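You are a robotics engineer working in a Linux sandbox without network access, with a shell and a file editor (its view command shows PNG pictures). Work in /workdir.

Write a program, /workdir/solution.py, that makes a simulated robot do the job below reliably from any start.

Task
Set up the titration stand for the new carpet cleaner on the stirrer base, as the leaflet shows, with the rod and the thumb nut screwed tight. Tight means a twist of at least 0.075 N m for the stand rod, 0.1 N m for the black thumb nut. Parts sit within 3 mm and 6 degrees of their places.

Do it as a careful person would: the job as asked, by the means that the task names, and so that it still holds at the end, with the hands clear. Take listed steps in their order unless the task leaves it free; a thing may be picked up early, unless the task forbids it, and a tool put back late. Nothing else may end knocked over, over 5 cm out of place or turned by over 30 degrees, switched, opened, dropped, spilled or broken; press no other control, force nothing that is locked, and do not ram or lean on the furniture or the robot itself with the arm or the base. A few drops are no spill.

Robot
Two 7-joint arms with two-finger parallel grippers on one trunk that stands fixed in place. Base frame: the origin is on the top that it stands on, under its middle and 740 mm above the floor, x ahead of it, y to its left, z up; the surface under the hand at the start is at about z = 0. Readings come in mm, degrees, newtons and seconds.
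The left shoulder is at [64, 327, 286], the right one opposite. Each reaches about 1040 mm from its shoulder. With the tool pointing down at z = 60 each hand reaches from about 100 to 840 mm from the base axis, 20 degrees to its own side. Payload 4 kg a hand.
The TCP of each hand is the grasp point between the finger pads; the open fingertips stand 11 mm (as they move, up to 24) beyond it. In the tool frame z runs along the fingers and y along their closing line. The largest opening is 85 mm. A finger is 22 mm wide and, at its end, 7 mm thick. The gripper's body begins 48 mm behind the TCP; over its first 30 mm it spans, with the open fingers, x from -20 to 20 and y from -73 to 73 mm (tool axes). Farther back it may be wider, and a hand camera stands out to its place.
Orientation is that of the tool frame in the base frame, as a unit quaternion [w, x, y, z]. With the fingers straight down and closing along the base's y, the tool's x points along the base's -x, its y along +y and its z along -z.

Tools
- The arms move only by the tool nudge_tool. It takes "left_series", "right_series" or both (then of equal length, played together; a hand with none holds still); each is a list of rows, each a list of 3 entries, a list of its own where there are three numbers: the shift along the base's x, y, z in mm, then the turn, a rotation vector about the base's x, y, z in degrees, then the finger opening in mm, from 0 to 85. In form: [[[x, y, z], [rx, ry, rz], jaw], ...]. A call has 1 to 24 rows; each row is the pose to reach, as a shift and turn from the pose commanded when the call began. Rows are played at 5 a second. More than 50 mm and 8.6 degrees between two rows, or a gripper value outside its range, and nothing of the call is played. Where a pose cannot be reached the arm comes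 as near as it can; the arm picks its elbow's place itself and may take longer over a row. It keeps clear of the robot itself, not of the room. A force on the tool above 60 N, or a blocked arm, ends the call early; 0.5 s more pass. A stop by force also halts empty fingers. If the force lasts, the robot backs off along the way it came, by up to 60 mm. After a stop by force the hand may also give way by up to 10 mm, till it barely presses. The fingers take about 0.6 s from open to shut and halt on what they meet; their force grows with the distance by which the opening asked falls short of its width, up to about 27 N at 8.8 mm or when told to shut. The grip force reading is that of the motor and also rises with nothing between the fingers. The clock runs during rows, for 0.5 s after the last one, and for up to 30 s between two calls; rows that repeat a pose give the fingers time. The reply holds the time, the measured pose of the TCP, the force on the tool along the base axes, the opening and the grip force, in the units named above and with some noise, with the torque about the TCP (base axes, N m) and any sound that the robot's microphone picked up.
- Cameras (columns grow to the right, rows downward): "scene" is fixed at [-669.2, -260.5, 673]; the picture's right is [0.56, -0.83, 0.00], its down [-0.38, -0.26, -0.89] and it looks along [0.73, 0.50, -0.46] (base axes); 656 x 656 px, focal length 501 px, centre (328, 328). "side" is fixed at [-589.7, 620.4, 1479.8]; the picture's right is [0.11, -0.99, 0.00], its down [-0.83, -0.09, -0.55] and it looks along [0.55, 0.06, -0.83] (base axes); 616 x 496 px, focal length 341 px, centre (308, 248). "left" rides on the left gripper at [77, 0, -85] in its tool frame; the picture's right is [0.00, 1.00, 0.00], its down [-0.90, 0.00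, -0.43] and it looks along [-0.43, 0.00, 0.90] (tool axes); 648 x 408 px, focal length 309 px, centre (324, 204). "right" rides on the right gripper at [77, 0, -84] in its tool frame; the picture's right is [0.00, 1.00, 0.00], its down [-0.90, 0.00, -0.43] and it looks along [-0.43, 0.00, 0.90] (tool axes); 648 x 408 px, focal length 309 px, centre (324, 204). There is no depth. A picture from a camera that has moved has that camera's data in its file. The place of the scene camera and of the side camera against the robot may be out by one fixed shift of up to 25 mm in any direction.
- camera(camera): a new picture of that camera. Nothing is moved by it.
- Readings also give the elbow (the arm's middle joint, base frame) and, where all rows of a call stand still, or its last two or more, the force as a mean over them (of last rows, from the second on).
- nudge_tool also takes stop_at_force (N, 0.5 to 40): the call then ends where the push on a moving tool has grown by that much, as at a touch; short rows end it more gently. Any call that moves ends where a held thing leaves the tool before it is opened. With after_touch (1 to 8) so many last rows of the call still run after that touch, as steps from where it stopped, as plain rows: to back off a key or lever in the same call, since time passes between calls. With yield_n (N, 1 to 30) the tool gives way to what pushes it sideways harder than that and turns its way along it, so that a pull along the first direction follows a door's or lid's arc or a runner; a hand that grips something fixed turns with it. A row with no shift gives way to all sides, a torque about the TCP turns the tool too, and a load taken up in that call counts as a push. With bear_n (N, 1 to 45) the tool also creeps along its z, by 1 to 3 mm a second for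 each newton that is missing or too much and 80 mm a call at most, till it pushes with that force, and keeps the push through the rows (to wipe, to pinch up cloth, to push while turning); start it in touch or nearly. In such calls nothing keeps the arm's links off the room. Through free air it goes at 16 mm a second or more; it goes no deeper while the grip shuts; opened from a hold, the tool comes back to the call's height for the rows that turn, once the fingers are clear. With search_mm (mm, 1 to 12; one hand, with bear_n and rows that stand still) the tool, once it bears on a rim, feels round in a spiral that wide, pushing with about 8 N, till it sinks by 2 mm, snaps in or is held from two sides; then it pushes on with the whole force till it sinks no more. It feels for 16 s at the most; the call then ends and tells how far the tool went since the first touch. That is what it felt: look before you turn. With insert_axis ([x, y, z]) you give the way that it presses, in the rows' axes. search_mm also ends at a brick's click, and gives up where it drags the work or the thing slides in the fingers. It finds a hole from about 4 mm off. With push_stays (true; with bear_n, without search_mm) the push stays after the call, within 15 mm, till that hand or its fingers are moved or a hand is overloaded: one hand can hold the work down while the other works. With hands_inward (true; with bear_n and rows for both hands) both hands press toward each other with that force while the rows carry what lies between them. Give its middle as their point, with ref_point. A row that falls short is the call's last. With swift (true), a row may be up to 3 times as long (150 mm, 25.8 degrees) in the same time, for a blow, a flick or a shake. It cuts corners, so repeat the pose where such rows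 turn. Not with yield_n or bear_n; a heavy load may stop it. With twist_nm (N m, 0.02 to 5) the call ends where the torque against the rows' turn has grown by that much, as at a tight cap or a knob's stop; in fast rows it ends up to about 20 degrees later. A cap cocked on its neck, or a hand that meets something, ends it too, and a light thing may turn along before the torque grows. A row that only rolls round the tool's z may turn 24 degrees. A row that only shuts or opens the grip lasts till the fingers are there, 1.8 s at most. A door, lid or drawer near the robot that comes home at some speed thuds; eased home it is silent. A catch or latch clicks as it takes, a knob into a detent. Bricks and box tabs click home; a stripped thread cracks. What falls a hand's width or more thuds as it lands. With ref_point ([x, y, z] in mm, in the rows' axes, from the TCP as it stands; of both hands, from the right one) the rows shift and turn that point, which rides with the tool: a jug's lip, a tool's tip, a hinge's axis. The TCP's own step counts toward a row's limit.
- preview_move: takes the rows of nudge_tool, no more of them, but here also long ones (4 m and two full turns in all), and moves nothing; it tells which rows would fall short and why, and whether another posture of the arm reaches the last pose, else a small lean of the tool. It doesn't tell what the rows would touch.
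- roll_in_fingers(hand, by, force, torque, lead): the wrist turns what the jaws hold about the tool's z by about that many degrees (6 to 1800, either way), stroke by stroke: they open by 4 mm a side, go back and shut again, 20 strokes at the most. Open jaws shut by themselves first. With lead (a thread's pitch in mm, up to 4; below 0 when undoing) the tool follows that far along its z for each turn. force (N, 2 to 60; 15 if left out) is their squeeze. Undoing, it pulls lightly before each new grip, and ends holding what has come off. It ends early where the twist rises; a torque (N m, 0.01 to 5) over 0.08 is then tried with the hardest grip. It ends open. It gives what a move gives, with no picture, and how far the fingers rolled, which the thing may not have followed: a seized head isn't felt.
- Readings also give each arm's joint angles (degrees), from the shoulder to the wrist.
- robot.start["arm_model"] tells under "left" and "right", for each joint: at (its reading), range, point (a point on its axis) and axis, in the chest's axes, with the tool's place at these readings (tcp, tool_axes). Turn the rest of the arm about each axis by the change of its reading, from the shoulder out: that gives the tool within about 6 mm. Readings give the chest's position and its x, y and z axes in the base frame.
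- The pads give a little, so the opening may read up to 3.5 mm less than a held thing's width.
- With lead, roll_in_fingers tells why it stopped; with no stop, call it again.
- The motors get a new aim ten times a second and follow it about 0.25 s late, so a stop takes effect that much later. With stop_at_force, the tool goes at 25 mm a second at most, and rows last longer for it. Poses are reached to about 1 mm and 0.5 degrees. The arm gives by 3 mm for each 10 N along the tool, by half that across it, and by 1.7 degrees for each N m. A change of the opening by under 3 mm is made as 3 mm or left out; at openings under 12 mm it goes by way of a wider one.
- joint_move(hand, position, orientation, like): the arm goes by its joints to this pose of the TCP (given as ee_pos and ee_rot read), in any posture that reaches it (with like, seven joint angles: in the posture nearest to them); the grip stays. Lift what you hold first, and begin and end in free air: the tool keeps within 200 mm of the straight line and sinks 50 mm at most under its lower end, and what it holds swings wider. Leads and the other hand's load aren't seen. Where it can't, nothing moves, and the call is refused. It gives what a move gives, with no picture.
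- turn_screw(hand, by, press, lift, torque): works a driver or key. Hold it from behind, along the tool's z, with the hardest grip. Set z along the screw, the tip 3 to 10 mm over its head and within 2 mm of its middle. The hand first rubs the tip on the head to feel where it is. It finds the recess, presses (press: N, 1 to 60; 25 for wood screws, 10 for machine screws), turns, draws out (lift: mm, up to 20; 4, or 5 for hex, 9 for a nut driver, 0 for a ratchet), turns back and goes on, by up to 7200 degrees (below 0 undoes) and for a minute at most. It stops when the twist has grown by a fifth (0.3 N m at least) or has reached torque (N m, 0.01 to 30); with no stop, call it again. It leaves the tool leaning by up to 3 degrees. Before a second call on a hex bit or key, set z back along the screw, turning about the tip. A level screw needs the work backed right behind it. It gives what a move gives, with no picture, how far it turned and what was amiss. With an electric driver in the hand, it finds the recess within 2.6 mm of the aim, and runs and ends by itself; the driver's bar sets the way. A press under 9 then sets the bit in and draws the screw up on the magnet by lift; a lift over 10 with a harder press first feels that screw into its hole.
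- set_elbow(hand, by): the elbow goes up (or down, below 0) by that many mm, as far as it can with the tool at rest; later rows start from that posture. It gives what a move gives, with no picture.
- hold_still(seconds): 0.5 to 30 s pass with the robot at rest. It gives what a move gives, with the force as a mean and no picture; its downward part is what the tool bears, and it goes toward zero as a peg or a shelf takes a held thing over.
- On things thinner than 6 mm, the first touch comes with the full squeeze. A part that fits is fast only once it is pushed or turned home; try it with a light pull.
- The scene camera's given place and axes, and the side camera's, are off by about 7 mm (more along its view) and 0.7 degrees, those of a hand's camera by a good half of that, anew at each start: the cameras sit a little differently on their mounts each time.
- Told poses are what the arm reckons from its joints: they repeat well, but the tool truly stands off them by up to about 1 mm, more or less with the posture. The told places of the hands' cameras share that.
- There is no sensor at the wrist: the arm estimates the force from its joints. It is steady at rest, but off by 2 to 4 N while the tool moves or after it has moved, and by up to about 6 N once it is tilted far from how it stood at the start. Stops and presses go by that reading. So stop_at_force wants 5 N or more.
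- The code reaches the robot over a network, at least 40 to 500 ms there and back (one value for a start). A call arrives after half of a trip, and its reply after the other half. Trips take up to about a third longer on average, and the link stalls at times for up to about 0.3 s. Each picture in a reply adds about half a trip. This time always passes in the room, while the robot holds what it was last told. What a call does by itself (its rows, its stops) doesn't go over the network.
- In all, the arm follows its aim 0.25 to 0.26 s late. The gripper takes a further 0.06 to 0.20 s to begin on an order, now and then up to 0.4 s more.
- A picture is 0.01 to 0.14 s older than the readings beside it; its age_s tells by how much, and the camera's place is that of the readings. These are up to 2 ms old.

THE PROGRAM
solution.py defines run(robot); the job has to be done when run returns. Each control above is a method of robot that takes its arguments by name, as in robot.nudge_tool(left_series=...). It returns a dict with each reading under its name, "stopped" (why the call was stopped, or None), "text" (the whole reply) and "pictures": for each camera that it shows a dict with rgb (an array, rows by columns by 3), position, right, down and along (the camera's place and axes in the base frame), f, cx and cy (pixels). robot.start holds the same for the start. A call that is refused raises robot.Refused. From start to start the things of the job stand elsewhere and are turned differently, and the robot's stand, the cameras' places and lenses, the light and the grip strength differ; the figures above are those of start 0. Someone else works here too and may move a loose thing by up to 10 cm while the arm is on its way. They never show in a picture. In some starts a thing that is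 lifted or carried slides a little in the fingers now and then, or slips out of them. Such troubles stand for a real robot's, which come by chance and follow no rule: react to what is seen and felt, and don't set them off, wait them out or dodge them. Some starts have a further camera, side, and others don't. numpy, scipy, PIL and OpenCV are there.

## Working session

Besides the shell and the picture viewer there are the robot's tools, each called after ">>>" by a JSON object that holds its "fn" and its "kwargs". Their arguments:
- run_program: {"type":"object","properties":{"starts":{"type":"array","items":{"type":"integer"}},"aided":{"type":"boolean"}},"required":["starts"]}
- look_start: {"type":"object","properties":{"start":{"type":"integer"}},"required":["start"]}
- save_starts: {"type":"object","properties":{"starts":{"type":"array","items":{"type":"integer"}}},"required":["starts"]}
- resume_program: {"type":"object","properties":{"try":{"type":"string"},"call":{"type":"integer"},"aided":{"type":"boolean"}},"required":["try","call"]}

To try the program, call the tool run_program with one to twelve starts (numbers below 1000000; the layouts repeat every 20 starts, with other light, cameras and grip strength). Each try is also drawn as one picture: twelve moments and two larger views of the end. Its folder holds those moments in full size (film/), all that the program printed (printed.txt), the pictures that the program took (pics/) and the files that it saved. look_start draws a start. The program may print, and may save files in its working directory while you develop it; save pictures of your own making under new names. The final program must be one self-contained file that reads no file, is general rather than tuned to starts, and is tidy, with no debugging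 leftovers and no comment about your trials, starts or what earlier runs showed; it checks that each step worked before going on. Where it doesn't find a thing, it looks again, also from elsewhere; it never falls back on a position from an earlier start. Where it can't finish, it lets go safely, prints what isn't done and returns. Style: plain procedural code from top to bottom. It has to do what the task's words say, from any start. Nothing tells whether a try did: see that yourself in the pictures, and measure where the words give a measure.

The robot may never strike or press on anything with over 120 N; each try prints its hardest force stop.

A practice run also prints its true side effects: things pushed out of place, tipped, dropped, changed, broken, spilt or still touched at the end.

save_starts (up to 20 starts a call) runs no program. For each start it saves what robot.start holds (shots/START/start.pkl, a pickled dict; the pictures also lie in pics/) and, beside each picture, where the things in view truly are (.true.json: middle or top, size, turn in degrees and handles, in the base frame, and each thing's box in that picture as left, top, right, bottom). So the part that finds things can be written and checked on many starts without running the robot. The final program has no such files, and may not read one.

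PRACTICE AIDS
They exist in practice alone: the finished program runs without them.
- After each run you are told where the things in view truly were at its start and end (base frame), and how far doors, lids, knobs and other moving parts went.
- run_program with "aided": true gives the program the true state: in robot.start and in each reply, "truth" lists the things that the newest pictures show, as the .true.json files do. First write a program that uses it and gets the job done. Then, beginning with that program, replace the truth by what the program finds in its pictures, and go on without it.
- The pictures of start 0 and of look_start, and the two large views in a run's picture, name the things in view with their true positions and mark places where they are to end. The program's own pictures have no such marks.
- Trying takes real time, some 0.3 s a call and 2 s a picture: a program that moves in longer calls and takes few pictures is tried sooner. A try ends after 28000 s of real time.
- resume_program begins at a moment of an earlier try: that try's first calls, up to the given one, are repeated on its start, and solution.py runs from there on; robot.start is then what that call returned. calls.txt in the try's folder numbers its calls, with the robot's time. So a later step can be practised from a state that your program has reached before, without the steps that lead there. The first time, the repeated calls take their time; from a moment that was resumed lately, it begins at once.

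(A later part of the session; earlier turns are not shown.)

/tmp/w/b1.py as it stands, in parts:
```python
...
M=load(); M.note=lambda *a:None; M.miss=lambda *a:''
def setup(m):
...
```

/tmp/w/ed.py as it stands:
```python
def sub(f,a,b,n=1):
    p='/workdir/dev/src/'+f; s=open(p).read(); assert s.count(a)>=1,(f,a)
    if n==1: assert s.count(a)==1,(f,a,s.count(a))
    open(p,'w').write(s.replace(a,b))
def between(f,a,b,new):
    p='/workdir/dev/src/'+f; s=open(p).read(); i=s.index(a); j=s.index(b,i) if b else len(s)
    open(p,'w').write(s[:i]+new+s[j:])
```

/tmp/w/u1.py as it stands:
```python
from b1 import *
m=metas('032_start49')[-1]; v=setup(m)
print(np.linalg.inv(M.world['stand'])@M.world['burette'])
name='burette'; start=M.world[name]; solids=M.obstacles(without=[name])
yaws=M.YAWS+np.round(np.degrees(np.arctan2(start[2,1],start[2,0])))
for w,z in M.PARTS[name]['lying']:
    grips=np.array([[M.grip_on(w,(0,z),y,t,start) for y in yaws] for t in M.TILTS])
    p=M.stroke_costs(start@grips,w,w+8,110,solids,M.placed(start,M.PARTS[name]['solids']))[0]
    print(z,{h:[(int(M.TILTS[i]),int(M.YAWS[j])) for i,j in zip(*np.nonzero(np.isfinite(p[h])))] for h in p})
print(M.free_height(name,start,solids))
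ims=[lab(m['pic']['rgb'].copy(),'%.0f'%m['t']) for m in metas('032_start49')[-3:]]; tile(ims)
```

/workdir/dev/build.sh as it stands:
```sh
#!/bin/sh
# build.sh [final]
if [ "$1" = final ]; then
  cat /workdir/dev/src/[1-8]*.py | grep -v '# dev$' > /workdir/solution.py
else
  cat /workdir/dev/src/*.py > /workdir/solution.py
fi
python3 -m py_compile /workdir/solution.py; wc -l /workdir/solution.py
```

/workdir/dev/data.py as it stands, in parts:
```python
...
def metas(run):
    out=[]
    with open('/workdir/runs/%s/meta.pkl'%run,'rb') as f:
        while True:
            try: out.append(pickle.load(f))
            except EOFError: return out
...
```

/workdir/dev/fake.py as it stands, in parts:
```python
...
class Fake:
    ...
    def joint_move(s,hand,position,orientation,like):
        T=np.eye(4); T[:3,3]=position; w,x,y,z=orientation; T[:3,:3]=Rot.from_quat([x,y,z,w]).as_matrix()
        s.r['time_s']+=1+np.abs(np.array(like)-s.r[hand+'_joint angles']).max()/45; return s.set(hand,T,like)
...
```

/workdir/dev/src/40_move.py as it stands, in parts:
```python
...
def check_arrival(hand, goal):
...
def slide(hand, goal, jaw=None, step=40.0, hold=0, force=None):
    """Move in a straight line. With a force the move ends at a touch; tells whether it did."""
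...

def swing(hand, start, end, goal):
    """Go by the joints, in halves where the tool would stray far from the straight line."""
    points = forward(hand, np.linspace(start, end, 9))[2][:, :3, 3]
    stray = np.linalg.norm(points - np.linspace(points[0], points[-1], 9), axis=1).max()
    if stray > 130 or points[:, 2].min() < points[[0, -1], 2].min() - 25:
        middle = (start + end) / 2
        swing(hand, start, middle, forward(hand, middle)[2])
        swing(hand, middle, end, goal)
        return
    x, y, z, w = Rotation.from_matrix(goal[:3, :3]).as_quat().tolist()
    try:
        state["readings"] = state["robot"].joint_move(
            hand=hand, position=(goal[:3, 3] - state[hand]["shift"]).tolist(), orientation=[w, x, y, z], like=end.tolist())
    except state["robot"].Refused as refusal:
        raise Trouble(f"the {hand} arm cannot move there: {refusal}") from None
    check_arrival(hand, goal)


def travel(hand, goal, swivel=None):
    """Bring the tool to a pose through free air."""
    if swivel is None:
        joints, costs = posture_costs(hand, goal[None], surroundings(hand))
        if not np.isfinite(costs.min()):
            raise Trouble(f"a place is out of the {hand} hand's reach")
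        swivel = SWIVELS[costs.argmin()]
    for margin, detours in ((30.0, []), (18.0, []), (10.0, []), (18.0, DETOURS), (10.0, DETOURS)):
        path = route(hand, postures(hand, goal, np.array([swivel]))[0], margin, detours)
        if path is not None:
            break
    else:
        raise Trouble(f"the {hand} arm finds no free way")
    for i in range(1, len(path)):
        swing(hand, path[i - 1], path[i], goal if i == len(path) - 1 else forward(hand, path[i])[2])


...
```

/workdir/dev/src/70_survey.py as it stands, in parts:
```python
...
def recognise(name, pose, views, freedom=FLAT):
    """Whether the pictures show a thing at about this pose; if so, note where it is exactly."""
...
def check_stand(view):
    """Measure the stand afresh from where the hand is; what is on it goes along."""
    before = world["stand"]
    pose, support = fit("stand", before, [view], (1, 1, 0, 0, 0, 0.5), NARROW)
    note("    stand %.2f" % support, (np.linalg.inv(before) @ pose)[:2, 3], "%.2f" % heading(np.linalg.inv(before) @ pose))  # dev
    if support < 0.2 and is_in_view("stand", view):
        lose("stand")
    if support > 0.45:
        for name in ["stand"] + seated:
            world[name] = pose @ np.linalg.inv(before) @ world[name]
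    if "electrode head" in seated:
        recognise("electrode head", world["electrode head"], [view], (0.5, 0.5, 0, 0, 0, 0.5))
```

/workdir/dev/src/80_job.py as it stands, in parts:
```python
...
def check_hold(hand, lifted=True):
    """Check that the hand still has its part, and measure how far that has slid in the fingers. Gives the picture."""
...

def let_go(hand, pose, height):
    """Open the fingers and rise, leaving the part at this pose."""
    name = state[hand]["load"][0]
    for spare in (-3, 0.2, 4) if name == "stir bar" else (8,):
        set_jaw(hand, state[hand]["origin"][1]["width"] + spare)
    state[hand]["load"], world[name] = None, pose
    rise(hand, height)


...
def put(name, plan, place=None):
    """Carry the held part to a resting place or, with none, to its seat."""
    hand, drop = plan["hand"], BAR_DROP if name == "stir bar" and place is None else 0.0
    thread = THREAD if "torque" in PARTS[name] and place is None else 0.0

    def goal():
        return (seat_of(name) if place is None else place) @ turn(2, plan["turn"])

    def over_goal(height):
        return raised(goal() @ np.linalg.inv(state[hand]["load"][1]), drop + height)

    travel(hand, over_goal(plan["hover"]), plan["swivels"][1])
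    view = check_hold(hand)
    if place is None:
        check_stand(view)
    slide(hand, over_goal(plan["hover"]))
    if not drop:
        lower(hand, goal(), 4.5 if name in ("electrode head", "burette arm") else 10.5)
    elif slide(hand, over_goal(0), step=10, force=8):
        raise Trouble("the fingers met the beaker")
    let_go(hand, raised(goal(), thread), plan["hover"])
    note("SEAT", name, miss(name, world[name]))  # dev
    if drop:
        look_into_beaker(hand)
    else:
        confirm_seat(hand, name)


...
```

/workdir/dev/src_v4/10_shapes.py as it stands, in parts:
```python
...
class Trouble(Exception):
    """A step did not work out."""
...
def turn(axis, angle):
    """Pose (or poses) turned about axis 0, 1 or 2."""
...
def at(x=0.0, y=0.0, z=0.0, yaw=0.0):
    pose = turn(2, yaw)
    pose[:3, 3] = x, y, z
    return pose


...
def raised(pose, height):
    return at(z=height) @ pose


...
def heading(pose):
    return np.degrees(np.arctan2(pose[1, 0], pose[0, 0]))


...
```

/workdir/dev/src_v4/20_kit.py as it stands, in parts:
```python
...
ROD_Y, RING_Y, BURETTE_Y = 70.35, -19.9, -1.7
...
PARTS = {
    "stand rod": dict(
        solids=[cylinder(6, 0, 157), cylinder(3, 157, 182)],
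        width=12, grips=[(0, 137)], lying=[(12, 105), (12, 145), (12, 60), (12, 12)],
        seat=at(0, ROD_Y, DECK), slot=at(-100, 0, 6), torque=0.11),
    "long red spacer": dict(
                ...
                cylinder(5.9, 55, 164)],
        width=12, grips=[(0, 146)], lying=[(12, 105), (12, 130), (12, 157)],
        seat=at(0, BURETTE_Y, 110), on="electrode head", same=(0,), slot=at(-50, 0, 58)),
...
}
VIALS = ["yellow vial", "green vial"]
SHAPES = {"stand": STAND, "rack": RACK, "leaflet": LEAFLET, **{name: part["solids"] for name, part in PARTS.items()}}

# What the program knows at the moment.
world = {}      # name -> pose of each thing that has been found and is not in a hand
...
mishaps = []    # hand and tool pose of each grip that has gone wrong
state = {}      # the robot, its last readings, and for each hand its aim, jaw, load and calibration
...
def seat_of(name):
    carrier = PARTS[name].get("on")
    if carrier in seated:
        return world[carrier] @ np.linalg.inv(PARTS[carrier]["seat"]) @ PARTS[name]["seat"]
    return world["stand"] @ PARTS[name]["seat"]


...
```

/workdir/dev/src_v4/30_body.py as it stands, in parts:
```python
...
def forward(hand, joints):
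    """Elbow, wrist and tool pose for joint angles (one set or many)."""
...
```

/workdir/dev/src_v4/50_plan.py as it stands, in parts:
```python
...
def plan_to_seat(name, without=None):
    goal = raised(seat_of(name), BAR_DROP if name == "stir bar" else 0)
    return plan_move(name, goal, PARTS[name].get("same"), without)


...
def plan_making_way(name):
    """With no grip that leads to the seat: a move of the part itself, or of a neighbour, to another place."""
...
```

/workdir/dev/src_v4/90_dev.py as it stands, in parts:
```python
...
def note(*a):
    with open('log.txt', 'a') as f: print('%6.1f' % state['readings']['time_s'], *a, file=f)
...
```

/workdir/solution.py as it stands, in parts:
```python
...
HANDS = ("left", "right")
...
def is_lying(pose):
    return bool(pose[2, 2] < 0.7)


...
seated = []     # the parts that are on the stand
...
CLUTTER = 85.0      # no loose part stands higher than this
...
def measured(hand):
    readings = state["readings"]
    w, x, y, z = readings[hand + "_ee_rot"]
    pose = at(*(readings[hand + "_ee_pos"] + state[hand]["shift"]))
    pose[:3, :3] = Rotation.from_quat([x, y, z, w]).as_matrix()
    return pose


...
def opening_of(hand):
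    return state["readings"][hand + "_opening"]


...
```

```bash
cd /tmp/w; cat > j1.py <<'EOF'
from b1 import *
import sys
np.set_printoptions(precision=0, suppress=True, linewidth=200)
class Ref(Exception): pass
for run,ts,name in (('032_start50',(1376.0,1415.2,1450.3,1489.6),'burette'),('032_start28',(724.5,),'long red spacer')):
  ms=metas(run)
  for t in ts:
    i=min(range(len(ms)),key=lambda i:abs(ms[i]['t']-t)); m=ms[i]
    # plan from the picture before the grip
    pre=ms[i-3]; setup(pre); M.mishaps.clear()
    hand=m['hand']
    plan=M.plan_to_seat(name)
    goal=M.seat_of(name)
    if plan is None:
        mover,plan,goal=M.plan_making_way(name)
    setup(m)
    tgt=M.raised(goal@M.turn(2,plan['turn'])@np.linalg.inv(m['load'][1]),plan['hover'])
    print(run,t,hand,plan['hand'],plan['tilt'],plan['point'],'from',m['tool'][:3,3],'to',tgt[:3,3])
    def sw(hand,s,e,g,depth=0):
        pts=M.forward(hand,np.linspace(s,e,9))[2][:,:3,3]
        stray=np.linalg.norm(pts-np.linspace(pts[0],pts[-1],9),axis=1).max()
        print('   ',s,e,pts[0],pts[-1],'stray %.0f sink %.0f'%(stray,pts[[0,-1],2].min()-pts[:,2].min()), 'z axis',M.forward(hand,e)[2][:3,2]*100)
    M.swing=sw
    try: M.travel(hand,tgt,plan['swivels'][1])
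    except M.Trouble as e: print(e)
EOF
python3 j1.py
```

```text
032_start50 1376.0 right right 72.0 (0, 157) from [485. -32. 136.] to [ 310. -118.  330.]
    [  7.  43. -24.  86.  -9.  56. 140.] [ 17.  13.  -0.  81. -23.  92. 144.] [489. -32. 132.] [ 390. -101.  392.] stray 20 sink 0 z axis [-20.  35. -91.]
    [ 17.  13.  -0.  81. -23.  92. 144.] [-20.  -5.   0. 122. -67.  95. -60.] [ 390. -101.  392.] [ 310. -118.  470.] stray 31 sink 0 z axis [  7.  95. -31.]
    [-20.  -5.   0. 122. -67.  95. -60.] [-20.  12.  -0. 138. -68.  82. -29.] [ 310. -118.  470.] [ 310. -118.  330.] stray 13 sink 0 z axis [  7.  95. -31.]
032_start50 1415.2 right right 72.0 (0, 157) from [442. -14. 134.] to [ 311. -116.  282.]
    [  9.  47. -22.  84. -18.  65. 147.] [-10.  19. -37.  81. -21.  94. 136.] [446. -13. 130.] [353. -90. 390.] stray 25 sink 0 z axis [-39.  40. -83.]
    [-10.  19. -37.  81. -21.  94. 136.] [-14.   0.  -1. 131. -62.  76. -50.] [353. -90. 390.] [ 311. -116.  342.] stray 26 sink 0 z axis [  7.  86. -50.]
    [-14.   0.  -1. 131. -62.  76. -50.] [-13.   9.  -0. 138. -66.  69. -35.] [ 311. -116.  342.] [ 311. -116.  282.] stray 2 sink 0 z axis [  7.  86. -50.]
032_start50 1450.3 right right 72.0 (0, 157) from [486. -32. 136.] to [ 311. -118.  330.]
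    [  8.  43. -22.  86. -11.  56. 142.] [ 17.  13.  -0.  80. -23.  92. 144.] [489. -31. 133.] [ 391. -100.  393.] stray 19 sink 0 z axis [-20.  35. -91.]
    [ 17.  13.  -0.  80. -23.  92. 144.] [-20.  -5.   0. 122. -67.  95. -60.] [ 391. -100.  393.] [ 311. -118.  470.] stray 30 sink 0 z axis [  7.  95. -31.]
    [-20.  -5.   0. 122. -67.  95. -60.] [-20.  12.  -0. 138. -68.  82. -29.] [ 311. -118.  470.] [ 311. -118.  330.] stray 13 sink 0 z axis [  7.  95. -31.]
032_start50 1489.6 right right 72.0 (0, 157) from [442. -15. 134.] to [ 311. -117.  282.]
    [  9.  46. -21.  84. -18.  64. 147.] [-11.  19. -38.  82. -21.  94. 136.] [445. -15. 130.] [352. -91. 390.] stray 25 sink 0 z axis [-39.  40. -83.]
    [-11.  19. -38.  82. -21.  94. 136.] [-14.   0.  -1. 131. -62.  76. -49.] [352. -91. 390.] [ 311. -117.  342.] stray 26 sink 0 z axis [  6.  86. -50.]
    [-14.   0.  -1. 131. -62.  76. -49.] [-13.   9.  -0. 138. -66.  70. -35.] [ 311. -117.  342.] [ 311. -117.  282.] stray 2 sink 0 z axis [  6.  86. -50.]
032_start28 724.5 left left -60.0 (0, 68) from [298. 352. 130.] to [289.  22. 323.]
    [-38.  19.   2. 136. -37.  47. -30.] [  4.  31. -27.  83. -37. 101. 122.] [297. 353. 131.] [289.  22. 383.] stray 83 sink 0 z axis [-75. -43. -50.]
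    [  4.  31. -27.  83. -37. 101. 122.] [  5.  34. -25.  89. -35.  95. 128.] [289.  22. 383.] [289.  22. 323.] stray 1 sink 0 z axis [-75. -43. -50.]
```

```bash
cd /tmp/w; cp -r /workdir/dev/src /workdir/dev/src_v5; cat > e40.py <<'EOF'
from ed import *
between('40_move.py','def swing(','def travel(','''def swing(hand, start, end, goal):
    """Go by the joints; in halves where the tool would stray far from the straight line, or the move is refused."""
    points = forward(hand, np.linspace(start, end, 9))[2][:, :3, 3]
    stray = np.linalg.norm(points - np.linspace(points[0], points[-1], 9), axis=1).max()
    if stray < 130 and points[:, 2].min() > points[[0, -1], 2].min() - 25:
        position = (goal[:3, 3] - state[hand]["shift"]).tolist()
        x, y, z, w = Rotation.from_matrix(goal[:3, :3]).as_quat().tolist()
        try:
            state["readings"] = state["robot"].joint_move(
                hand=hand, position=position, orientation=[w, x, y, z], like=end.tolist())
            check_arrival(hand, goal)
            return
        except state["robot"].Refused:
            note("  refused", hand, start, end)  # dev
            if np.abs(end - start).max() < 20:
                slide(hand, goal)
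                return
    middle = (start + end) / 2
    swing(hand, start, middle, forward(hand, middle)[2])
    swing(hand, middle, end, goal)


''')
sub('20_kit.py','lying=[(12, 105), (12, 130), (12, 157)],','lying=[(12, 105), (12, 130), (12, 157), (12, 66)],')
sub('20_kit.py','VIALS = ["yellow vial", "green vial"]\n','VIALS = ["yellow vial", "green vial"]\nIN_HEAD = ["temperature probe", "pH electrode", "burette"]\n')
sub('70_survey.py','''    """Measure the stand afresh from where the hand is; what is on it goes along."""''','''    """Measure the stand afresh from where the hand is; what is on it goes along. Tells whether the head showed too."""''')
sub('70_survey.py','''    if "electrode head" in seated:
        recognise("electrode head", world["electrode head"], [view], (0.5, 0.5, 0, 0, 0, 0.5))''','''    head = "electrode head"
    return head in seated and recognise(head, world[head], [view], (0.5, 0.5, 0, 0, 0, 0.5))''')
sub('80_job.py','''def let_go(''','''def straighten_head(hand, name):
    """The head has some play on the stand, and a part that goes into it can push it round: draw it back by that part."""
    for _ in range(4):
        seen = check_stand(check_hold(hand, lifted=False))
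        askew = heading(np.linalg.inv(world["stand"]) @ world["electrode head"])
        note("  head", seen, "%.2f" % askew, state["readings"][hand + "_ft_force"])  # dev
        shift = np.radians(askew) * (PARTS[name]["seat"][1, 3] - ROD_Y) * world["stand"][:3, 0]
        if not seen or abs(askew) < 0.45 or slide(hand, at(*shift) @ state[hand]["aim"], step=1, hold=1, force=8):
            return


def let_go(''')
sub('80_job.py','''        raise Trouble("the fingers met the beaker")
''','''        raise Trouble("the fingers met the beaker")
    if name in IN_HEAD and place is None:
        straighten_head(hand, name)
''')
EOF
python3 e40.py; cd /workdir; sh dev/build.sh; cd /tmp/w; python3 u1.py; grep -n "aim\"\] = at(\*(-left" -B3 -A6 /workdir/dev/src/40_move.py
```

```text
1766 /workdir/solution.py
[[  0.4    0.92   0.02 183.5 ]
 [ -0.    -0.02   1.   214.27]
 [  0.92  -0.4   -0.    10.28]
 [  0.     0.     0.     1.  ]]
105 {'left': [], 'right': []}
130 {'left': [], 'right': []}
157 {'left': [], 'right': []}
66 {'left': [(84, 165), (-84, 345)], 'right': [(84, 165), (84, 180), (-84, 0), (-84, 15), (-84, 345)]}
40.0
45-    state["readings"] = state["robot"].nudge_tool(**{hand + "_series": rows}, **options)
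46-    left = (goal[:3, 3] - measured(hand)[:3, 3]) @ unit(shift)
47-    if force is not None and (state["readings"]["stopped"] or left > 3):
48:        arm["aim"] = at(*(-left * unit(shift))) @ goal if state["readings"]["stopped"] else goal
49-        if apart(arm["aim"], measured(hand))[0] > 1.2 and state["readings"]["stopped"]:
50-            arm["aim"] = measured(hand)
51-        return True
52-    check_arrival(hand, goal)
53-    return False
54-
```

```bash
cd /tmp/w; cat > u2.py <<'EOF'
from b1 import *
m=metas('032_start49')[-1]; v=setup(m)
p=M.plan_to_seat('burette'); print(p and (p['hand'],p['tilt'],p['point']))
if not p:
    mv,p,pl=M.plan_making_way('burette'); print(mv,p['hand'],p['tilt'],p['point'],pl[:3,3],M.is_lying(pl))
EOF
python3 u2.py
cat > /workdir/dev/resume.py <<'EOF'
# resume.py RUN T [N]: dev build that goes on from the picture nearest to time T (hands empty), for N parts
import sys,os,pickle,base64,re
sys.path.insert(0,'/tmp/w')
from b1 import *
run,t=sys.argv[1],float(sys.argv[2]); n=int(sys.argv[3]) if len(sys.argv)>3 else 99
m=min(metas(run),key=lambda m:abs(m['t']-t)); assert m['load'] is None
blob=base64.b64encode(pickle.dumps(dict(world={k:v.tolist() for k,v in m['world'].items()},seated=m['seated'],cal={h:[x.tolist() for x in c] for h,c in m['cal'].items()}))).decode()
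os.system('sh /workdir/dev/build.sh')
open('/workdir/solution.py','a').write('''

import base64
_S = pickle.loads(base64.b64decode(%r))
_install, _count = install, [0]
def survey():
    world.update({k: np.array(v) for k, v in _S['world'].items()}); seated[:] = _S['seated']; state['clutter'] = CLUTTER
    for h in HANDS:
        state[h].update(mount=np.array(_S['cal'][h][0]), shift=np.array(_S['cal'][h][1]), jaw=max(0.0, min(85.0, opening_of(h))))
        state[h]['aim'] = measured(h)
def install(name):
    if name in _S['seated'] or _count[0] >= %d: return
    _count[0] += 1
    _install(name)
''' % (blob,n))
calls=[l.split() for l in open('/workdir/runs/%s/calls.txt'%run)]
c=min([c for c in calls if c[3]=='camera'],key=lambda c:abs(float(c[1])-m['t']))
print('t',m['t'],m['tag'],m['seated'],'call',c)
EOF
sed -n 160,176p /workdir/runs/032_start50/log.txt | cut -c1-150; grep -n "plan " /workdir/runs/031_start45/log.txt | cut -c1-100
```

```text
None
burette left 84.0 (0, 66) [381.53 617.98  10.28] True
1259.6     hold burette 0.72 op 12.0 [0.  0.4 0. ] err [-0.9 -0.8  0. ] yaw 0 tilt 0
1262.1     hold burette 0.70 op 12.0 [ 0.  -0.   0.2] err [ 0.  -0.5  0.1] yaw 1 tilt 0
1269.8 DROP burette 100.0 [352.9  78.2 257.9] None None
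1269.8 TROUBLE burette dropped
1307.9     find burette lying 0.95 0.70 err [-70.1  32.4  17.1] yaw -180 tilt 90
1307.9     find burette lying 0.95 0.52 err [ 79.4 -31.5  18.6] yaw 177 tilt 90
1307.9     find burette lying 0.73 0.32 err [15.3 -5.2 17.6] yaw -4 tilt 90
1307.9     find burette lying 0.73 0.24 err [-138.2   72.6   17.1] yaw -5 tilt 90
1346.5     find burette lying 0.99 0.75 err [-70.   33.4  18.2] yaw 1 tilt 90
1346.5     find burette lying 0.99 0.47 err [ 81.  -26.9  20.4] yaw -171 tilt 90
1346.5 plan burette right tilt 72.0 cost 13.9 (0, 157) 30 [15.  0.]
1365.4     recognise burette 0.67 err [-70.8  32.3  18.2] yaw 3 tilt 90
1367.6     recognise burette 0.67 err [-70.   33.1  18.2] yaw 1 tilt 90
1373.1     hold burette 0.54 op 11.2 [ 0. -1.  0.] err [-70.4  34.3  19.9] yaw -1 tilt 91
1376.0     hold burette 0.65 op 11.2 [-0.   0.  -0.6] err [-70.7  34.7  20. ] yaw -1 tilt 91
1378.9 TROUBLE burette the right arm cannot move there: it found no way there; nothing moved
1398.0     down -2.4 [0. 0.] lag [ 0.2 -0.3] [ 0.8 -0.2] [-2.0, 1.4, 3.0] None
19: 155.6 plan stand rod left tilt 0.0 cost 1.9 (0, 137) 30 [0. 0.]
33: 448.7 plan long red spacer right tilt -24.0 cost 6.0 (0, 68) 41.5 [0. 0.]
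43: 515.1 plan beaker left tilt 0.0 cost 1.4 (0, 70) 78 [0. 0.]
53: 554.4 plan stir bar left tilt 0.0 cost 7.9 (0, 4) 26 [0. 0.]
63: 590.8 plan electrode head left tilt -12.0 cost 2.6 (26, 10) 76 [0. 0.]
73: 648.7 plan temperature probe left tilt 0.0 cost 2.0 (0, 108) 32 [0. 0.]
84: 694.0 plan pH electrode left tilt 0.0 cost 2.1 (0, 112) 35.6 [0. 0.]
95: 744.1 plan pH electrode left tilt 0.0 cost 2.4 (0, 112) 35.6 [0. 0.]
106: 782.9 plan short black spacer left tilt 0.0 cost 4.1 (0, 36) 41.5 [0. 0.]
117: 827.1 plan burette left tilt 0.0 cost 0.9 (0, 146) 30 [0. 0.]
131: 891.3 plan burette arm left tilt 0.0 cost 2.2 (0, 6) 48 [0. 0.]
142: 939.5 plan thumb nut right tilt 0.0 cost 4.6 (0, 25) 47.5 [0. 0.]
159:1213.9 plan funnel left tilt 0.0 cost 2.2 (0, 44) 54 [0. 0.]
171:1277.9 plan yellow vial left tilt 12.0 cost 4.0 (0, 48) 43 [0. 0.]
186:1406.7 plan green vial left tilt 12.0 cost 2.9 (0, 48) 43 [0. 0.]
```

```bash
cd /workdir; python3 dev/resume.py 032_start50 1346.5 1
```

```text
1766 /workdir/solution.py
t 1346.5 look_from: ['stand rod', 'long red spacer', 'beaker', 'stir bar', 'electrode head', 'temperature probe', 'pH electrode', 'short black spacer'] call ['617', '1346.5', 's', 'camera']
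```

>>> {"fn": "resume_program", "kwargs": {"try": "032_start50", "call": 617, "aided": true}}

```text
start 50: the program ran to its end; ended at 1589 s after 122 calls; force stops 0; side effects: none; picture: runs/033_start50/film.png
truly, at the start (base frame, mm): titration beaker middle [380.0, 256.0, 41.0], turned 88.0 degrees; long red spacer middle [346.0, 346.0, 41.0], turned 26.0 degrees; short black spacer middle [112.0, 228.0, 25.0], turned 175.0 degrees; electrode head middle [388.0, 81.0, 10.0], turned -113.0 degrees; plug-head pH electrode middle [355.0, -395.0, 77.0], turned -90.0 degrees; temperature probe middle [355.0, -445.0, 78.0], turned -90.0 degrees; short burette middle [359.0, -295.0, 140.0], turned -90.0 degrees; burette arm middle [138.0, 146.0, 6.0], turned 156.0 degrees; burette funnel middle [355.0, -345.0, 98.0], turned -90.0 degrees; green cleaner vial middle [311.0, 236.0, 33.0], turned -60.0 degrees; yellow cleaner vial middle [168.0, 415.0, 33.0], turned -21.0 degrees; stand rod middle [355.0, -245.0, 98.0], turned -90.0 degrees; black thumb nut middle [508.0, -201.0, 10.0], turned -145.0 degrees; leaflet middle [615.0, 78.0, 133.0], turned -89.0 degrees; titration stirrer base middle [308.0, -95.0, 75.0], turned -90.0 degrees; tissue box middle [615.0, -635.0, 85.0], turned -78.0 degrees
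truly, at the end (base frame, mm): titration beaker middle [294.0, -94.0, 86.0], turned -90.0 degrees; long red spacer middle [385.0, -94.0, 86.0], turned 37.0 degrees; short black spacer middle [386.0, -95.0, 171.0], turned -174.0 degrees; electrode head middle [333.0, -95.0, 136.0], turned -90.0 degrees; plug-head pH electrode middle [287.0, -80.0, 129.0], turned 113.0 degrees; temperature probe middle [286.0, -111.0, 130.0], turned -1.0 degrees; short burette middle [318.0, -95.0, 192.0], turned -93.0 degrees; burette arm middle [138.0, 146.0, 6.0], turned 156.0 degrees; burette funnel middle [355.0, -345.0, 98.0], turned -90.0 degrees; green cleaner vial middle [311.0, 236.0, 33.0], turned -60.0 degrees; yellow cleaner vial middle [168.0, 415.0, 33.0], turned -21.0 degrees; stand rod middle [385.0, -95.0, 137.0], turned -118.0 degrees; black thumb nut middle [508.0, -201.0, 10.0], turned -145.0 degrees
truly, parts that move: light switch rocker turns from -7 (shut) to 7 (open) degrees: 7 at the start, 7 to 7 on the way, 7 at the end
burette: the burette is not where it was
The titration stand is set up.
```

```bash
cd /workdir; cut -c1-190 runs/033_start50/log.txt; python3 dev/resume.py 031_start45 648.7 4
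```

```text
1346.5 plan burette right tilt 72.0 cost 7.0 (0, 130) 30 [0. 0.]
1364.4     recognise burette 0.56 err [-70.2  32.5  17.1] yaw -180 tilt 90
1366.6     recognise burette 0.64 err [-69.8  33.2  17.1] yaw 179 tilt 90
1372.1     hold burette 0.65 op 12.0 [-0.  -0.7  0. ] err [-70.1  33.7  18.1] yaw 179 tilt 90
1375.0     hold burette 0.54 op 12.0 [ 0.  -0.2 -0.4] err [-70.6  33.5  18.1] yaw 179 tilt 90
1388.8     hold burette 0.65 op 12.0 [ 0.   0.4 -0.3] err [-0.9  0.1 -0.7] yaw -51 tilt 0
1388.8     stand nan [ 0. -0.] 0.00
1388.8     recognise electrode head nan err [-0.6  0.2  0. ] yaw 0 tilt 0
1400.9     down -0.1 [0. 0.] lag [-0.1  0.1] [-0.6  0.2] [-0.6, 0.6, 3.6] stopped in row 22 (right hand): the force on the tool change
1401.9     hold burette 0.55 op 12.0 [ 0.  -0.2  0. ] err [-0.8  0.8 -0.1] yaw -52 tilt 0
1401.9     stand 0.44 [ 0.5 -0.4] -0.06
1401.9     recognise electrode head 0.87 err [-1.   0.3  0. ] yaw 0 tilt 0
1401.9   head True 1.26 [-0.6, 0.6, 3.4]
1404.3     hold burette 0.59 op 12.0 [-0.   0.1 -0. ] err [-0.4  1.1 -0.1] yaw -52 tilt 0
1404.3     stand nan [ 0. -0.] 0.00
1404.3     recognise electrode head 0.87 err [-1.1  0.3  0. ] yaw 0 tilt 0
1404.3   head True 1.22 [-0.9, 0.1, 2.7]
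1406.7     hold burette 0.58 op 12.0 [0.  0.3 0. ] err [-0.7  0.5  0. ] yaw -52 tilt 0
1406.7     stand nan [ 0. -0.] 0.00
1406.7     recognise electrode head 0.87 err [-0.7  0.5  0. ] yaw 0 tilt 0
1406.7   head True 0.44 [-0.8, -0.7, 2.3]
1409.4 SEAT burette err [-1.5 -1.1  0. ] yaw -53 tilt 0
1410.4     recognise burette 0.76 err [-5.   6.6  0. ] yaw -53 tilt 0
1410.4 plan burette right tilt 0.0 cost 0.8 (0, 146) 30 [0. 0.]
1418.9     recognise burette 0.43 err [-7.3  9.8  0. ] yaw -45 tilt 0
1418.9 TROUBLE burette the burette is not where it was
1455.9     recognise burette 0.82 err [-0.3 -0.3  0. ] yaw -5 tilt 0
1491.0     recognise burette 0.81 err [-0.  -0.3  0. ] yaw -2 tilt 0
1491.0 plan burette right tilt 0.0 cost 1.1 (0, 146) 30 [0. 0.]
1509.8     recognise burette 0.78 err [-0.3 -0.4  0. ] yaw 0 tilt 0
1511.8     recognise burette 0.72 err [-0.4 -0.2  0. ] yaw 1 tilt 0
1517.4     hold burette 0.72 op 11.5 [-0.   0.2  0. ] err [-0.4  0.6  0. ] yaw 2 tilt 0
1520.0     hold burette 0.61 op 11.5 [0.  0.3 0.5] err [-0.8  0.2  0.4] yaw 2 tilt 0
1526.1     hold burette 0.53 op 11.5 [ 0.   0.1 -0.4] err [-1.5  0.1 -0.3] yaw 3 tilt 0
1526.1     stand 0.91 [ 0.1 -0. ] -0.05
1526.1     recognise electrode head 0.70 err [0.  0.3 0. ] yaw 0 tilt 0
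1536.3     down 0.1 [0. 0.] lag [-0.3  0.5] [-0.2  0.5] [-3.2, -0.5, 9.3] None
1537.4     hold burette 0.73 op 11.5 [ 0.  -0.1 -0. ] err [-0.5  0.8  0.1] yaw 4 tilt 0
1537.4     stand 0.90 [-0.2 -0.1] 0.05
1537.4     recognise electrode head 0.69 err [0.1 0.7 0. ] yaw 0 tilt 0
1537.4   head True 0.34 [-3.1, -0.5, 9.4]
1540.3 SEAT burette err [-0.9  0.3  0. ] yaw 3 tilt 0
1541.4     recognise burette 0.75 err [-0.4  0.3  0. ] yaw 4 tilt 0
1580.2     recognise burette 0.82 err [-0.2  0.1  0. ] yaw 4 tilt 0
1580.2     recognise burette 0.83 err [-0.2  0.2  0. ] yaw 0 tilt 0
1580.2   twist burette 4 -2.9 err [-0.2  0.2  0. ] yaw 0 tilt 0
1588.7 END cpu 7
1766 /workdir/solution.py
t 648.7 confirm_seat:electrode head ['stand rod', 'long red spacer', 'beaker', 'stir bar'] call ['265', '648.8', 's', 'camera']
```

>>> {"fn": "resume_program", "kwargs": {"try": "031_start45", "call": 265, "aided": true}}

```text
start 45: the program ran to its end; ended at 803 s after 99 calls; force stops 0; side effects: none; picture: runs/034_start45/film.png
truly, at the start (base frame, mm): titration beaker middle [458.0, 469.0, 41.0], turned -128.0 degrees; large stir bar middle [627.0, 311.0, 4.0], turned 52.0 degrees; long red spacer middle [521.0, 170.0, 41.0], turned 73.0 degrees; short black spacer middle [437.0, 574.0, 25.0], turned 67.0 degrees; electrode head middle [664.0, 469.0, 10.0], turned 159.0 degrees; plug-head pH electrode middle [184.0, -35.0, 77.0], turned -135.0 degrees; temperature probe middle [148.0, -71.0, 78.0], turned -135.0 degrees; short burette middle [258.0, 32.0, 140.0], turned -135.0 degrees; burette arm middle [370.0, 18.0, 6.0], turned -146.0 degrees; burette funnel middle [219.0, 0.0, 98.0], turned -135.0 degrees; green cleaner vial middle [252.0,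 428.0, 33.0], turned 156.0 degrees; yellow cleaner vial middle [563.0, 356.0, 33.0], turned -151.0 degrees; stand rod middle [290.0, 71.0, 98.0], turned -135.0 degrees; black thumb nut middle [205.0, 247.0, 10.0], turned 176.0 degrees; titration stirrer base middle [363.0, 210.0, 75.0], turned -135.0 degrees; leaflet middle [701.0, 113.0, 133.0], turned -135.0 degrees
truly, at the end (base frame, mm): titration beaker middle [354.0, 219.0, 86.0], turned -134.0 degrees; long red spacer middle [417.0, 156.0, 86.0], turned 12.0 degrees; short black spacer middle [418.0, 155.0, 171.0], turned 6.0 degrees; electrode head middle [381.0, 192.0, 136.0], turned -135.0 degrees; plug-head pH electrode middle [358.0, 236.0, 129.0], turned 30.0 degrees; temperature probe middle [336.0, 215.0, 130.0], turned -75.0 degrees; short burette middle [258.0, 32.0, 140.0], turned -135.0 degrees; burette arm middle [370.0, 18.0, 6.0], turned -146.0 degrees; burette funnel middle [219.0, 0.0, 98.0], turned -135.0 degrees; green cleaner vial middle [252.0, 428.0, 33.0], turned 156.0 degrees; yellow cleaner vial middle [563.0, 356.0, 33.0], turned -151.0 degrees; stand rod middle [417.0, 155.0, 137.0], turned -56.0 degrees; black thumb nut middle [205.0, 247.0, 10.0], turned 176.0 degrees; tissue box middle [198.0, -389.0, 85.0], turned -123.0 degrees
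truly, parts that move: light switch rocker turns from -7 (shut) to 7 (open) degrees: 7 at the start, 7 to 7 on the way, 7 at the end
The titration stand is set up.
```

```bash
cd /workdir; cut -c1-190 runs/034_start45/log.txt; python3 dev/resume.py 032_start50 1365.4 1
```

```text
 648.8 plan temperature probe left tilt 0.0 cost 2.0 (0, 108) 32 [0. 0.]
 656.7     recognise temperature probe 0.86 err [0.3 0.4 0. ] yaw 0 tilt 0
 658.9     recognise temperature probe 0.84 err [0.2 0.3 0. ] yaw 0 tilt 0
 664.9     hold temperature probe 0.67 op 13.7 [0.  0.9 0. ] err [-0.7  0.3  0. ] yaw 0 tilt 0
 668.0     hold temperature probe 0.74 op 13.7 [-0.  -0.1  0.1] err [-0.6  0.4 -0.4] yaw 0 tilt 0
 674.6     hold temperature probe 0.75 op 13.7 [-0.  -0.3  0.5] err [ 0.9 -0.7  0.5] yaw -0 tilt 0
 674.6     stand 0.85 [-0.2 -0.3] 0.01
 674.6     recognise electrode head 0.84 err [-0.1  0.5  0. ] yaw -0 tilt 0
 689.6     down 0.9 [0. 0.] lag [-0.  0.] [0.3 0.1] [-1.0, -1.7, 1.2] stopped in row 13 (left hand): the force on the tool changed
 690.7     hold temperature probe 0.68 op 13.7 [-0.   0.1  0. ] err [ 0.4 -0.9  0.9] yaw -0 tilt 0
 690.7     stand 0.89 [ 0.1 -0.1] 0.05
 690.7     recognise electrode head 0.80 err [-0.7  0.9  0. ] yaw -0 tilt 0
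 690.7   head True -0.15 [-0.9, -1.8, 0.9]
 693.7 SEAT temperature probe err [-0.2 -0.4  0. ] yaw -0 tilt 0
 694.8     recognise temperature probe 0.88 err [-0.3 -0.2  0. ] yaw -0 tilt 0
 694.8 plan pH electrode left tilt 0.0 cost 2.1 (0, 112) 35.6 [0. 0.]
 701.9     recognise pH electrode 0.89 err [-0.4 -0.2  0. ] yaw 0 tilt 0
 704.0     recognise pH electrode 0.85 err [-0.3 -0.2  0. ] yaw 0 tilt 0
 710.4     hold pH electrode 0.66 op 17.3 [0. 0. 0.] err [-0.3 -0.1 -0. ] yaw 0 tilt 0
 713.5     hold pH electrode 0.67 op 17.3 [0.  0.6 0.8] err [0.1 0.3 0.9] yaw 0 tilt 0
 725.8     hold pH electrode 0.38 op 17.3 [ 0.  -0.4  0.9] err [1.1 1.3 1.4] yaw -1 tilt 0
 725.8     stand 0.89 [0.1 0.1] -0.01
 725.8     recognise electrode head 0.95 err [-0.7  0.3  0. ] yaw -0 tilt 0
 741.2     down 1.5 [0. 0.] lag [0.  0.5] [0.5 0.7] [-0.9, -0.9, 2.8] stopped in row 15 (left hand): the force on the tool changed
 742.3     hold pH electrode 0.38 op 17.3 [-0.  -0.4  0. ] err [0.7 1.9 1.5] yaw -1 tilt 0
 742.3     stand 0.86 [-0.  -0.2] 0.04
 742.3     recognise electrode head 0.86 err [-0.7 -0.1  0. ] yaw -0 tilt 0
 742.3   head True 0.75 [-1.0, -0.9, 2.6]
 745.1     hold pH electrode 0.37 op 17.3 [-0. -0.  0.] err [0.7 1.9 1.5] yaw -1 tilt 0
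 745.1     stand 0.86 [0. 0.] 0.02
 745.1     recognise electrode head 0.87 err [-0.7 -0.1  0. ] yaw -0 tilt 0
 745.1   head True 0.77 [-0.6, -0.7, 2.5]
 747.7     hold pH electrode 0.35 op 17.3 [-0. -0. -0.] err [0.5 1.9 1.5] yaw -1 tilt 0
 747.7     stand 0.88 [0.1 0.1] -0.06
 747.7     recognise electrode head 0.86 err [-0.3  0.1  0. ] yaw 0 tilt 0
 747.7   head True 0.35 [-1.4, 0.2, 2.7]
 750.8 SEAT pH electrode err [-1.6 -0.6  0. ] yaw 0 tilt 0
 751.9     recognise pH electrode 0.68 err [-0.2  0.2  0. ] yaw 0 tilt 0
 751.9 plan short black spacer left tilt 0.0 cost 4.1 (0, 36) 41.5 [0. 0.]
 758.9     recognise short black spacer 0.86 err [-1. -0.  0.] yaw -67 tilt 0
 761.2     recognise short black spacer 0.86 err [-0.9 -0.3  0. ] yaw -67 tilt 0
 766.6     hold short black spacer 0.67 op 23.5 [0.  0.2 0. ] err [-0.8 -0.5 -0. ] yaw -67 tilt 0
 769.5     hold short black spacer 0.85 op 23.5 [ 0.  -0.1 -0.2] err [-1.  -0.5 -0.4] yaw -67 tilt 0
 775.6     hold short black spacer 0.63 op 23.5 [-0.   0.9 -0.3] err [-1.9  0.  -0.4] yaw -67 tilt 1
 775.6     stand 0.87 [-0.3 -0.1] -0.05
 775.6     recognise electrode head 0.67 err [-1.1  0.7  0. ] yaw 0 tilt 0
 790.9     down -0.3 [0. 0.] lag [-0.4 -0. ] [-0.6  0.4] [-0.7, -1.5, 2.4] stopped in row 13 (left hand): the force on the tool changed
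 793.7 SEAT short black spacer err [  -1.1    1.5 -101. ] yaw -67 tilt 1
 794.8     recognise short black spacer 0.81 err [-0.7  0.1  0. ] yaw -66 tilt 0
 802.8 END cpu 5
1766 /workdir/solution.py
t 1365.4 pick:burette ['stand rod', 'long red spacer', 'beaker', 'stir bar', 'electrode head', 'temperature probe', 'pH electrode', 'short black spacer'] call ['624', '1365.5', 's', 'camera']
```

>>> {"fn": "resume_program", "kwargs": {"try": "032_start50", "call": 624, "aided": true}}

```text
start 50: the program ran to its end; ended at 1674 s after 163 calls; force stops 0; side effects: none; picture: runs/035_start50/film.png
truly, at the start (base frame, mm): titration beaker middle [380.0, 256.0, 41.0], turned 88.0 degrees; long red spacer middle [346.0, 346.0, 41.0], turned 26.0 degrees; short black spacer middle [112.0, 228.0, 25.0], turned 175.0 degrees; electrode head middle [388.0, 81.0, 10.0], turned -113.0 degrees; plug-head pH electrode middle [355.0, -395.0, 77.0], turned -90.0 degrees; temperature probe middle [355.0, -445.0, 78.0], turned -90.0 degrees; short burette middle [359.0, -295.0, 140.0], turned -90.0 degrees; burette arm middle [138.0, 146.0, 6.0], turned 156.0 degrees; burette funnel middle [355.0, -345.0, 98.0], turned -90.0 degrees; green cleaner vial middle [311.0, 236.0, 33.0], turned -60.0 degrees; yellow cleaner vial middle [168.0, 415.0, 33.0], turned -21.0 degrees; stand rod middle [355.0, -245.0, 98.0], turned -90.0 degrees; black thumb nut middle [508.0, -201.0, 10.0], turned -145.0 degrees; leaflet middle [615.0, 78.0, 133.0], turned -89.0 degrees; titration stirrer base middle [308.0, -95.0, 75.0], turned -90.0 degrees; tissue box middle [615.0, -635.0, 85.0], turned -78.0 degrees
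truly, at the end (base frame, mm): titration beaker middle [295.0, -94.0, 86.0], turned -90.0 degrees; long red spacer middle [385.0, -94.0, 86.0], turned 37.0 degrees; short black spacer middle [386.0, -95.0, 171.0], turned -173.0 degrees; electrode head middle [334.0, -95.0, 136.0], turned -90.0 degrees; plug-head pH electrode middle [287.0, -80.0, 129.0], turned 113.0 degrees; temperature probe middle [286.0, -111.0, 130.0], turned -1.0 degrees; short burette middle [318.0, -94.0, 192.0], turned -88.0 degrees; burette arm middle [138.0, 146.0, 6.0], turned 156.0 degrees; burette funnel middle [355.0, -345.0, 98.0], turned -90.0 degrees; green cleaner vial middle [311.0, 236.0, 33.0], turned -60.0 degrees; yellow cleaner vial middle [168.0, 415.0, 33.0], turned -21.0 degrees; stand rod middle [385.0, -95.0, 137.0], turned -118.0 degrees; black thumb nut middle [508.0, -201.0, 10.0], turned -145.0 degrees
truly, parts that move: light switch rocker turns from -7 (shut) to 7 (open) degrees: 7 at the start, 7 to 7 on the way, 7 at the end
burette: stopped in row 6 (right hand): the held thing left the tool; the commanded pose is now the measured one
The titration stand is set up.
```

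```bash
cd /workdir; cut -c1-250 runs/035_start50/log.txt
```

```text
1365.5 plan burette right tilt 72.0 cost 13.9 (0, 157) 30 [15.  0.]
1369.4     recognise burette 0.58 err [-70.6  32.   18.2] yaw 3 tilt 90
1371.6     recognise burette 0.63 err [-70.1  33.   18.2] yaw 2 tilt 90
1377.1     hold burette 0.43 op 11.2 [ 0.  -1.4  0. ] err [-70.5  33.9  20.8] yaw -2 tilt 92
1378.9   arrival right 0.20447636208603578 0.3328247412881925 stopped in row 6 (right hand): the held thing left the tool; the commanded pose is now the measured one time_s: 1378.9
left_ee_pos: [125.3, 592.2, 399.5]
left_ee_rot: [0.0, 0.789, 0.615, 0.002]
left_ft_force: [0.7, 2.8, -0.6]
left_ft_torque: [-0.54, 0.27, -0.08]
left_opening: 26.0
left_grasp_force: 0.1
left_joint angles: [-70.2, -6.3, 5.4, 95.4, 0.4, 90.7, -0.3]
left_elbow: [39.0, 289.1, 704.0]
right_ee_pos: [485.0, -32.7, 136.1]
right_ee_rot: [-0.13, 0.17, 0.964, 0.16]
right_ft_force: [-0.9, -1.3, 
1378.9 TROUBLE burette stopped in row 6 (right hand): the held thing left the tool; the commanded pose is now the measured one
1417.2     find burette lying 0.97 0.64 err [-71.2  31.   16.5] yaw 2 tilt 90
1417.2     find burette lying 0.97 0.45 err [ 73.5 -43.3  18.5] yaw 178 tilt 90
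1417.2     find burette lying 0.79 0.32 err [11.  -8.1 18.5] yaw 5 tilt 90
1417.2     find burette lying 0.79 0.27 err [-149.5   45.2   15.7] yaw -170 tilt 90
1417.2     find burette lying 0.72 0.42 err [ 37.8 -24.5  18. ] yaw -177 tilt 90
1417.2     find burette lying 0.72 0.32 err [-110.7   41.6   19. ] yaw 10 tilt 90
1456.0     find burette lying 0.94 0.69 err [-71.3  31.4  17.3] yaw -180 tilt 90
1456.0     find burette lying 0.94 0.49 err [ 73.2 -42.9  20.4] yaw -14 tilt 90
1456.0 plan burette left tilt 72.0 cost 13.6 (0, 130) 30 [-15. -15.]
1475.4     recognise burette 0.71 err [-71.5  31.5  17.3] yaw -180 tilt 90
1477.5     recognise burette 0.74 err [-71.2  31.5  17.3] yaw -180 tilt 90
1483.4     hold burette 0.60 op 12.0 [-0.   0.2 -0. ] err [-71.1  31.7  17.3] yaw 179 tilt 90
1486.4     hold burette 0.60 op 12.0 [-0.   0.1 -0. ] err [-70.8  31.5  17.7] yaw 179 tilt 90
1489.7   refused left [ 36.    6.5   0.   62.   -0.  111.5 150. ] [ 21.8  53.9 -18.2  59.1 -45.3 109.3 -59.2]
1489.7   refused left [ 36.    6.5   0.   62.   -0.  111.5 150. ] [ 28.9  30.2  -9.1  60.5 -22.7 110.4  45.4]
1503.6     hold burette 0.65 op 12.0 [-0.  -0.3  0.5] err [-0.4 -0.5  0.5] yaw 109 tilt 0
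1503.6     stand nan [ 0. -0.] 0.00
1503.6     recognise electrode head nan err [-0.6  0.2  0. ] yaw 0 tilt 0
1515.3     down 0.5 [0. 0.] lag [-0.3 -0.3] [-0.2 -0.3] [0.3, 2.6, 9.4] None
1516.3     hold burette 0.63 op 12.0 [ 0.   0.2 -0. ] err [-0.6 -0.5  0.5] yaw 109 tilt 0
1516.3     stand nan [ 0. -0.] 0.00
1516.3     recognise electrode head 0.75 err [-1.3 -0.2  0. ] yaw -0 tilt 0
1516.3   head True 1.56 [-0.4, 2.2, 8.6]
1518.7     hold burette 0.63 op 12.0 [-0.  -0.5  0. ] err [-0.6 -0.8  0.3] yaw 109 tilt 0
1518.7     stand nan [ 0. -0.] 0.00
1518.7     recognise electrode head 0.75 err [-1.3  0.2  0. ] yaw 0 tilt 0
1518.7   head True 1.34 [-0.8, 0.3, 9.3]
1521.1     hold burette 0.62 op 12.0 [0.  0.1 0. ] err [-0.3 -1.1  0.4] yaw 110 tilt 1
1521.1     stand nan [ 0. -0.] 0.00
1521.1     recognise electrode head 0.81 err [-1.5 -0.8  0. ] yaw 0 tilt 0
1521.1   head True 1.25 [-0.6, -0.6, 9.4]
1523.5     hold burette 0.59 op 12.0 [ 0.   0.2 -0. ] err [ 0.7 -1.   0.3] yaw 111 tilt 1
1523.5     stand nan [ 0. -0.] 0.00
1523.5     recognise electrode head 0.78 err [-1.  -0.7  0. ] yaw 0 tilt 0
1523.5   head True 1.02 [-0.5, -0.8, 8.4]
1527.7 SEAT burette err [-0.7 -2.4  0. ] yaw 108 tilt 1
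1528.7     recognise burette 0.77 err [ 1.3 -0.3  0. ] yaw 108 tilt 0
1564.3     recognise burette 0.73 err [ 0.2 -0.3  0. ] yaw 108 tilt 0
1564.3     recognise burette 0.80 err [ 0.2 -0.3  0. ] yaw 1 tilt 0
1564.3   twist burette 4 -107.5 err [ 0.2 -0.3  0. ] yaw 1 tilt 0
1564.3 plan burette right tilt 0.0 cost 1.0 (0, 146) 30 [0. 0.]
1583.4     recognise burette 0.77 err [-0.2 -0.2  0. ] yaw 1 tilt 0
1585.3     recognise burette 0.74 err [-0.2 -0.3  0. ] yaw -1 tilt 0
1591.0     hold burette 0.71 op 12.0 [-0.   0.4  0. ] err [-0.3  0.3  0. ] yaw -0 tilt 0
1593.5     hold burette 0.63 op 12.0 [-0.   0.   0.8] err [-0.7  0.3  0.3] yaw -0 tilt 0
1602.3     hold burette 0.69 op 12.0 [-0.  -0.6  0.6] err [0.8 0.6 1.2] yaw -1 tilt 0
1602.3     stand 0.86 [-0.2  0.1] -0.04
1602.3     recognise electrode head 0.85 err [ 0.3 -0.5  0. ] yaw -0 tilt 0
1612.7     down 1.4 [0. 0.] lag [-0.1  0.1] [-0.2  0.3] [-1.4, -0.2, 2.4] stopped in row 14 (right hand): the force on the tool change
1613.7     hold burette 0.69 op 12.0 [-0.   0.1  0. ] err [0.8 0.5 1.4] yaw -2 tilt 0
1613.7     stand 0.87 [-0.2 -0.1] 0.13
1613.7     recognise electrode head 0.85 err [ 0.5 -0.4  0. ] yaw -0 tilt 0
1613.7   head True 0.79 [-1.2, -0.2, 2.3]
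1616.0     hold burette 0.79 op 12.0 [ 0.   0.3 -0. ] err [0.3 0.2 1.5] yaw -1 tilt 0
1616.0     stand 0.88 [-0.1  0.1] -0.01
1616.0     recognise electrode head 0.83 err [ 0.6 -0.3  0. ] yaw -0 tilt 0
1616.0   head True 0.78 [-1.3, -0.7, 1.5]
1618.3     hold burette 0.75 op 12.0 [-0.  -0.5  0. ] err [0.4 0.1 1.6] yaw -1 tilt 0
1618.3     stand 0.89 [ 0.2 -0.1] -0.01
1618.3     recognise electrode head 0.82 err [ 0.5 -0.6  0. ] yaw -0 tilt 0
1618.3   head True 0.78 [-1.7, -1.0, 1.3]
1620.5     hold burette 0.71 op 12.0 [-0.   0.2  0. ] err [0.4 1.  1.4] yaw -2 tilt 0
1620.5     stand 0.90 [-0.2 -0.1] -0.03
1620.5     recognise electrode head 0.81 err [-0.6  0.1  0. ] yaw 1 tilt 0
1620.5   head True 0.44 [-1.5, -1.6, 1.2]
1623.0 SEAT burette err [-0.6 -0.9  0. ] yaw -1 tilt 0
1624.1     recognise burette 0.80 err [-0.1  0.3  0. ] yaw -1 tilt 0
1665.2     recognise burette 0.78 err [0.1 0.2 0. ] yaw -1 tilt 0
1665.2     recognise burette 0.79 err [0.1 0.2 0. ] yaw 0 tilt 0
1665.2   twist burette 4 1.7 err [0.1 0.2 0. ] yaw 0 tilt 0
1673.6 END cpu 13
```

```bash
cd /tmp/w; cat > e41.py <<'EOF'
from ed import *
sub('70_survey.py','''    """Measure the stand afresh from where the hand is; what is on it goes along. Tells whether the head showed too."""''','''    """Measure the stand and its head afresh; what is on them goes along. Tells whether the picture showed both."""''')
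sub('70_survey.py','''[view], (0.5, 0.5, 0, 0, 0, 0.5))''','''[view], (0.5, 0.5, 0, 0, 0, 0.5)) and support > 0.45''')
EOF
python3 e41.py; cd /workdir; sh dev/build.sh final; python3 -m pyflakes solution.py 2>&1 | head; awk 'length>120{print FILENAME": "FNR": "length}' solution.py; grep -n "dev\b\|note(" solution.py; python3 - <<'EOF'
import ast,re
s=open('/workdir/solution.py').read(); t=ast.parse(s)
names=[]
for n in t.body:
    if isinstance(n,(ast.FunctionDef,ast.ClassDef)): names.append(n.name)
    elif isinstance(n,ast.Assign):
        for x in ast.walk(n.targets[0]):
            if isinstance(x,ast.Name): names.append(x.id)
print([n for n in names if len(re.findall(r'\b'+n+r'\b',s))<2])
print([n.name for n in t.body if isinstance(n,ast.FunctionDef) and not ast.get_docstring(n)])
EOF
```

```text
1718 /workdir/solution.py
python3.13: No module named pyflakes
solution.py: 322: 125
solution.py: 490: 126
solution.py: 683: 124
solution.py: 743: 121
solution.py: 757: 122
solution.py: 766: 124
solution.py: 767: 127
solution.py: 793: 134
solution.py: 802: 122
solution.py: 820: 122
solution.py: 849: 123
solution.py: 920: 126
solution.py: 956: 123
solution.py: 985: 132
solution.py: 1036: 122
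solution.py: 1042: 121
solution.py: 1197: 130
solution.py: 1364: 121
solution.py: 1515: 121
solution.py: 1572: 129
solution.py: 1578: 127
solution.py: 1593: 122
solution.py: 1653: 135
[]
['at', 'raised', 'apply', 'heading', 'is_lying', 'wrapped', 'unit', 'cylinder', 'placed', 'height_of', 'middle_of', 'seat_of', 'zyz_angles', 'other', 'arm_solids', 'measured', 'joints_of', 'opening_of', 'check_arrival', 'rise', 'set_jaw', 'surroundings', 'bearing_to', 'park', 'plan_to_seat', 'circle', 'view_of', 'project', 'sweep_table', 'find_stand', 'find_furniture', 'survey', 'lose', 'is_empty', 'pick', 'bar_is_centred', 'is_on_seat', 'run']
```

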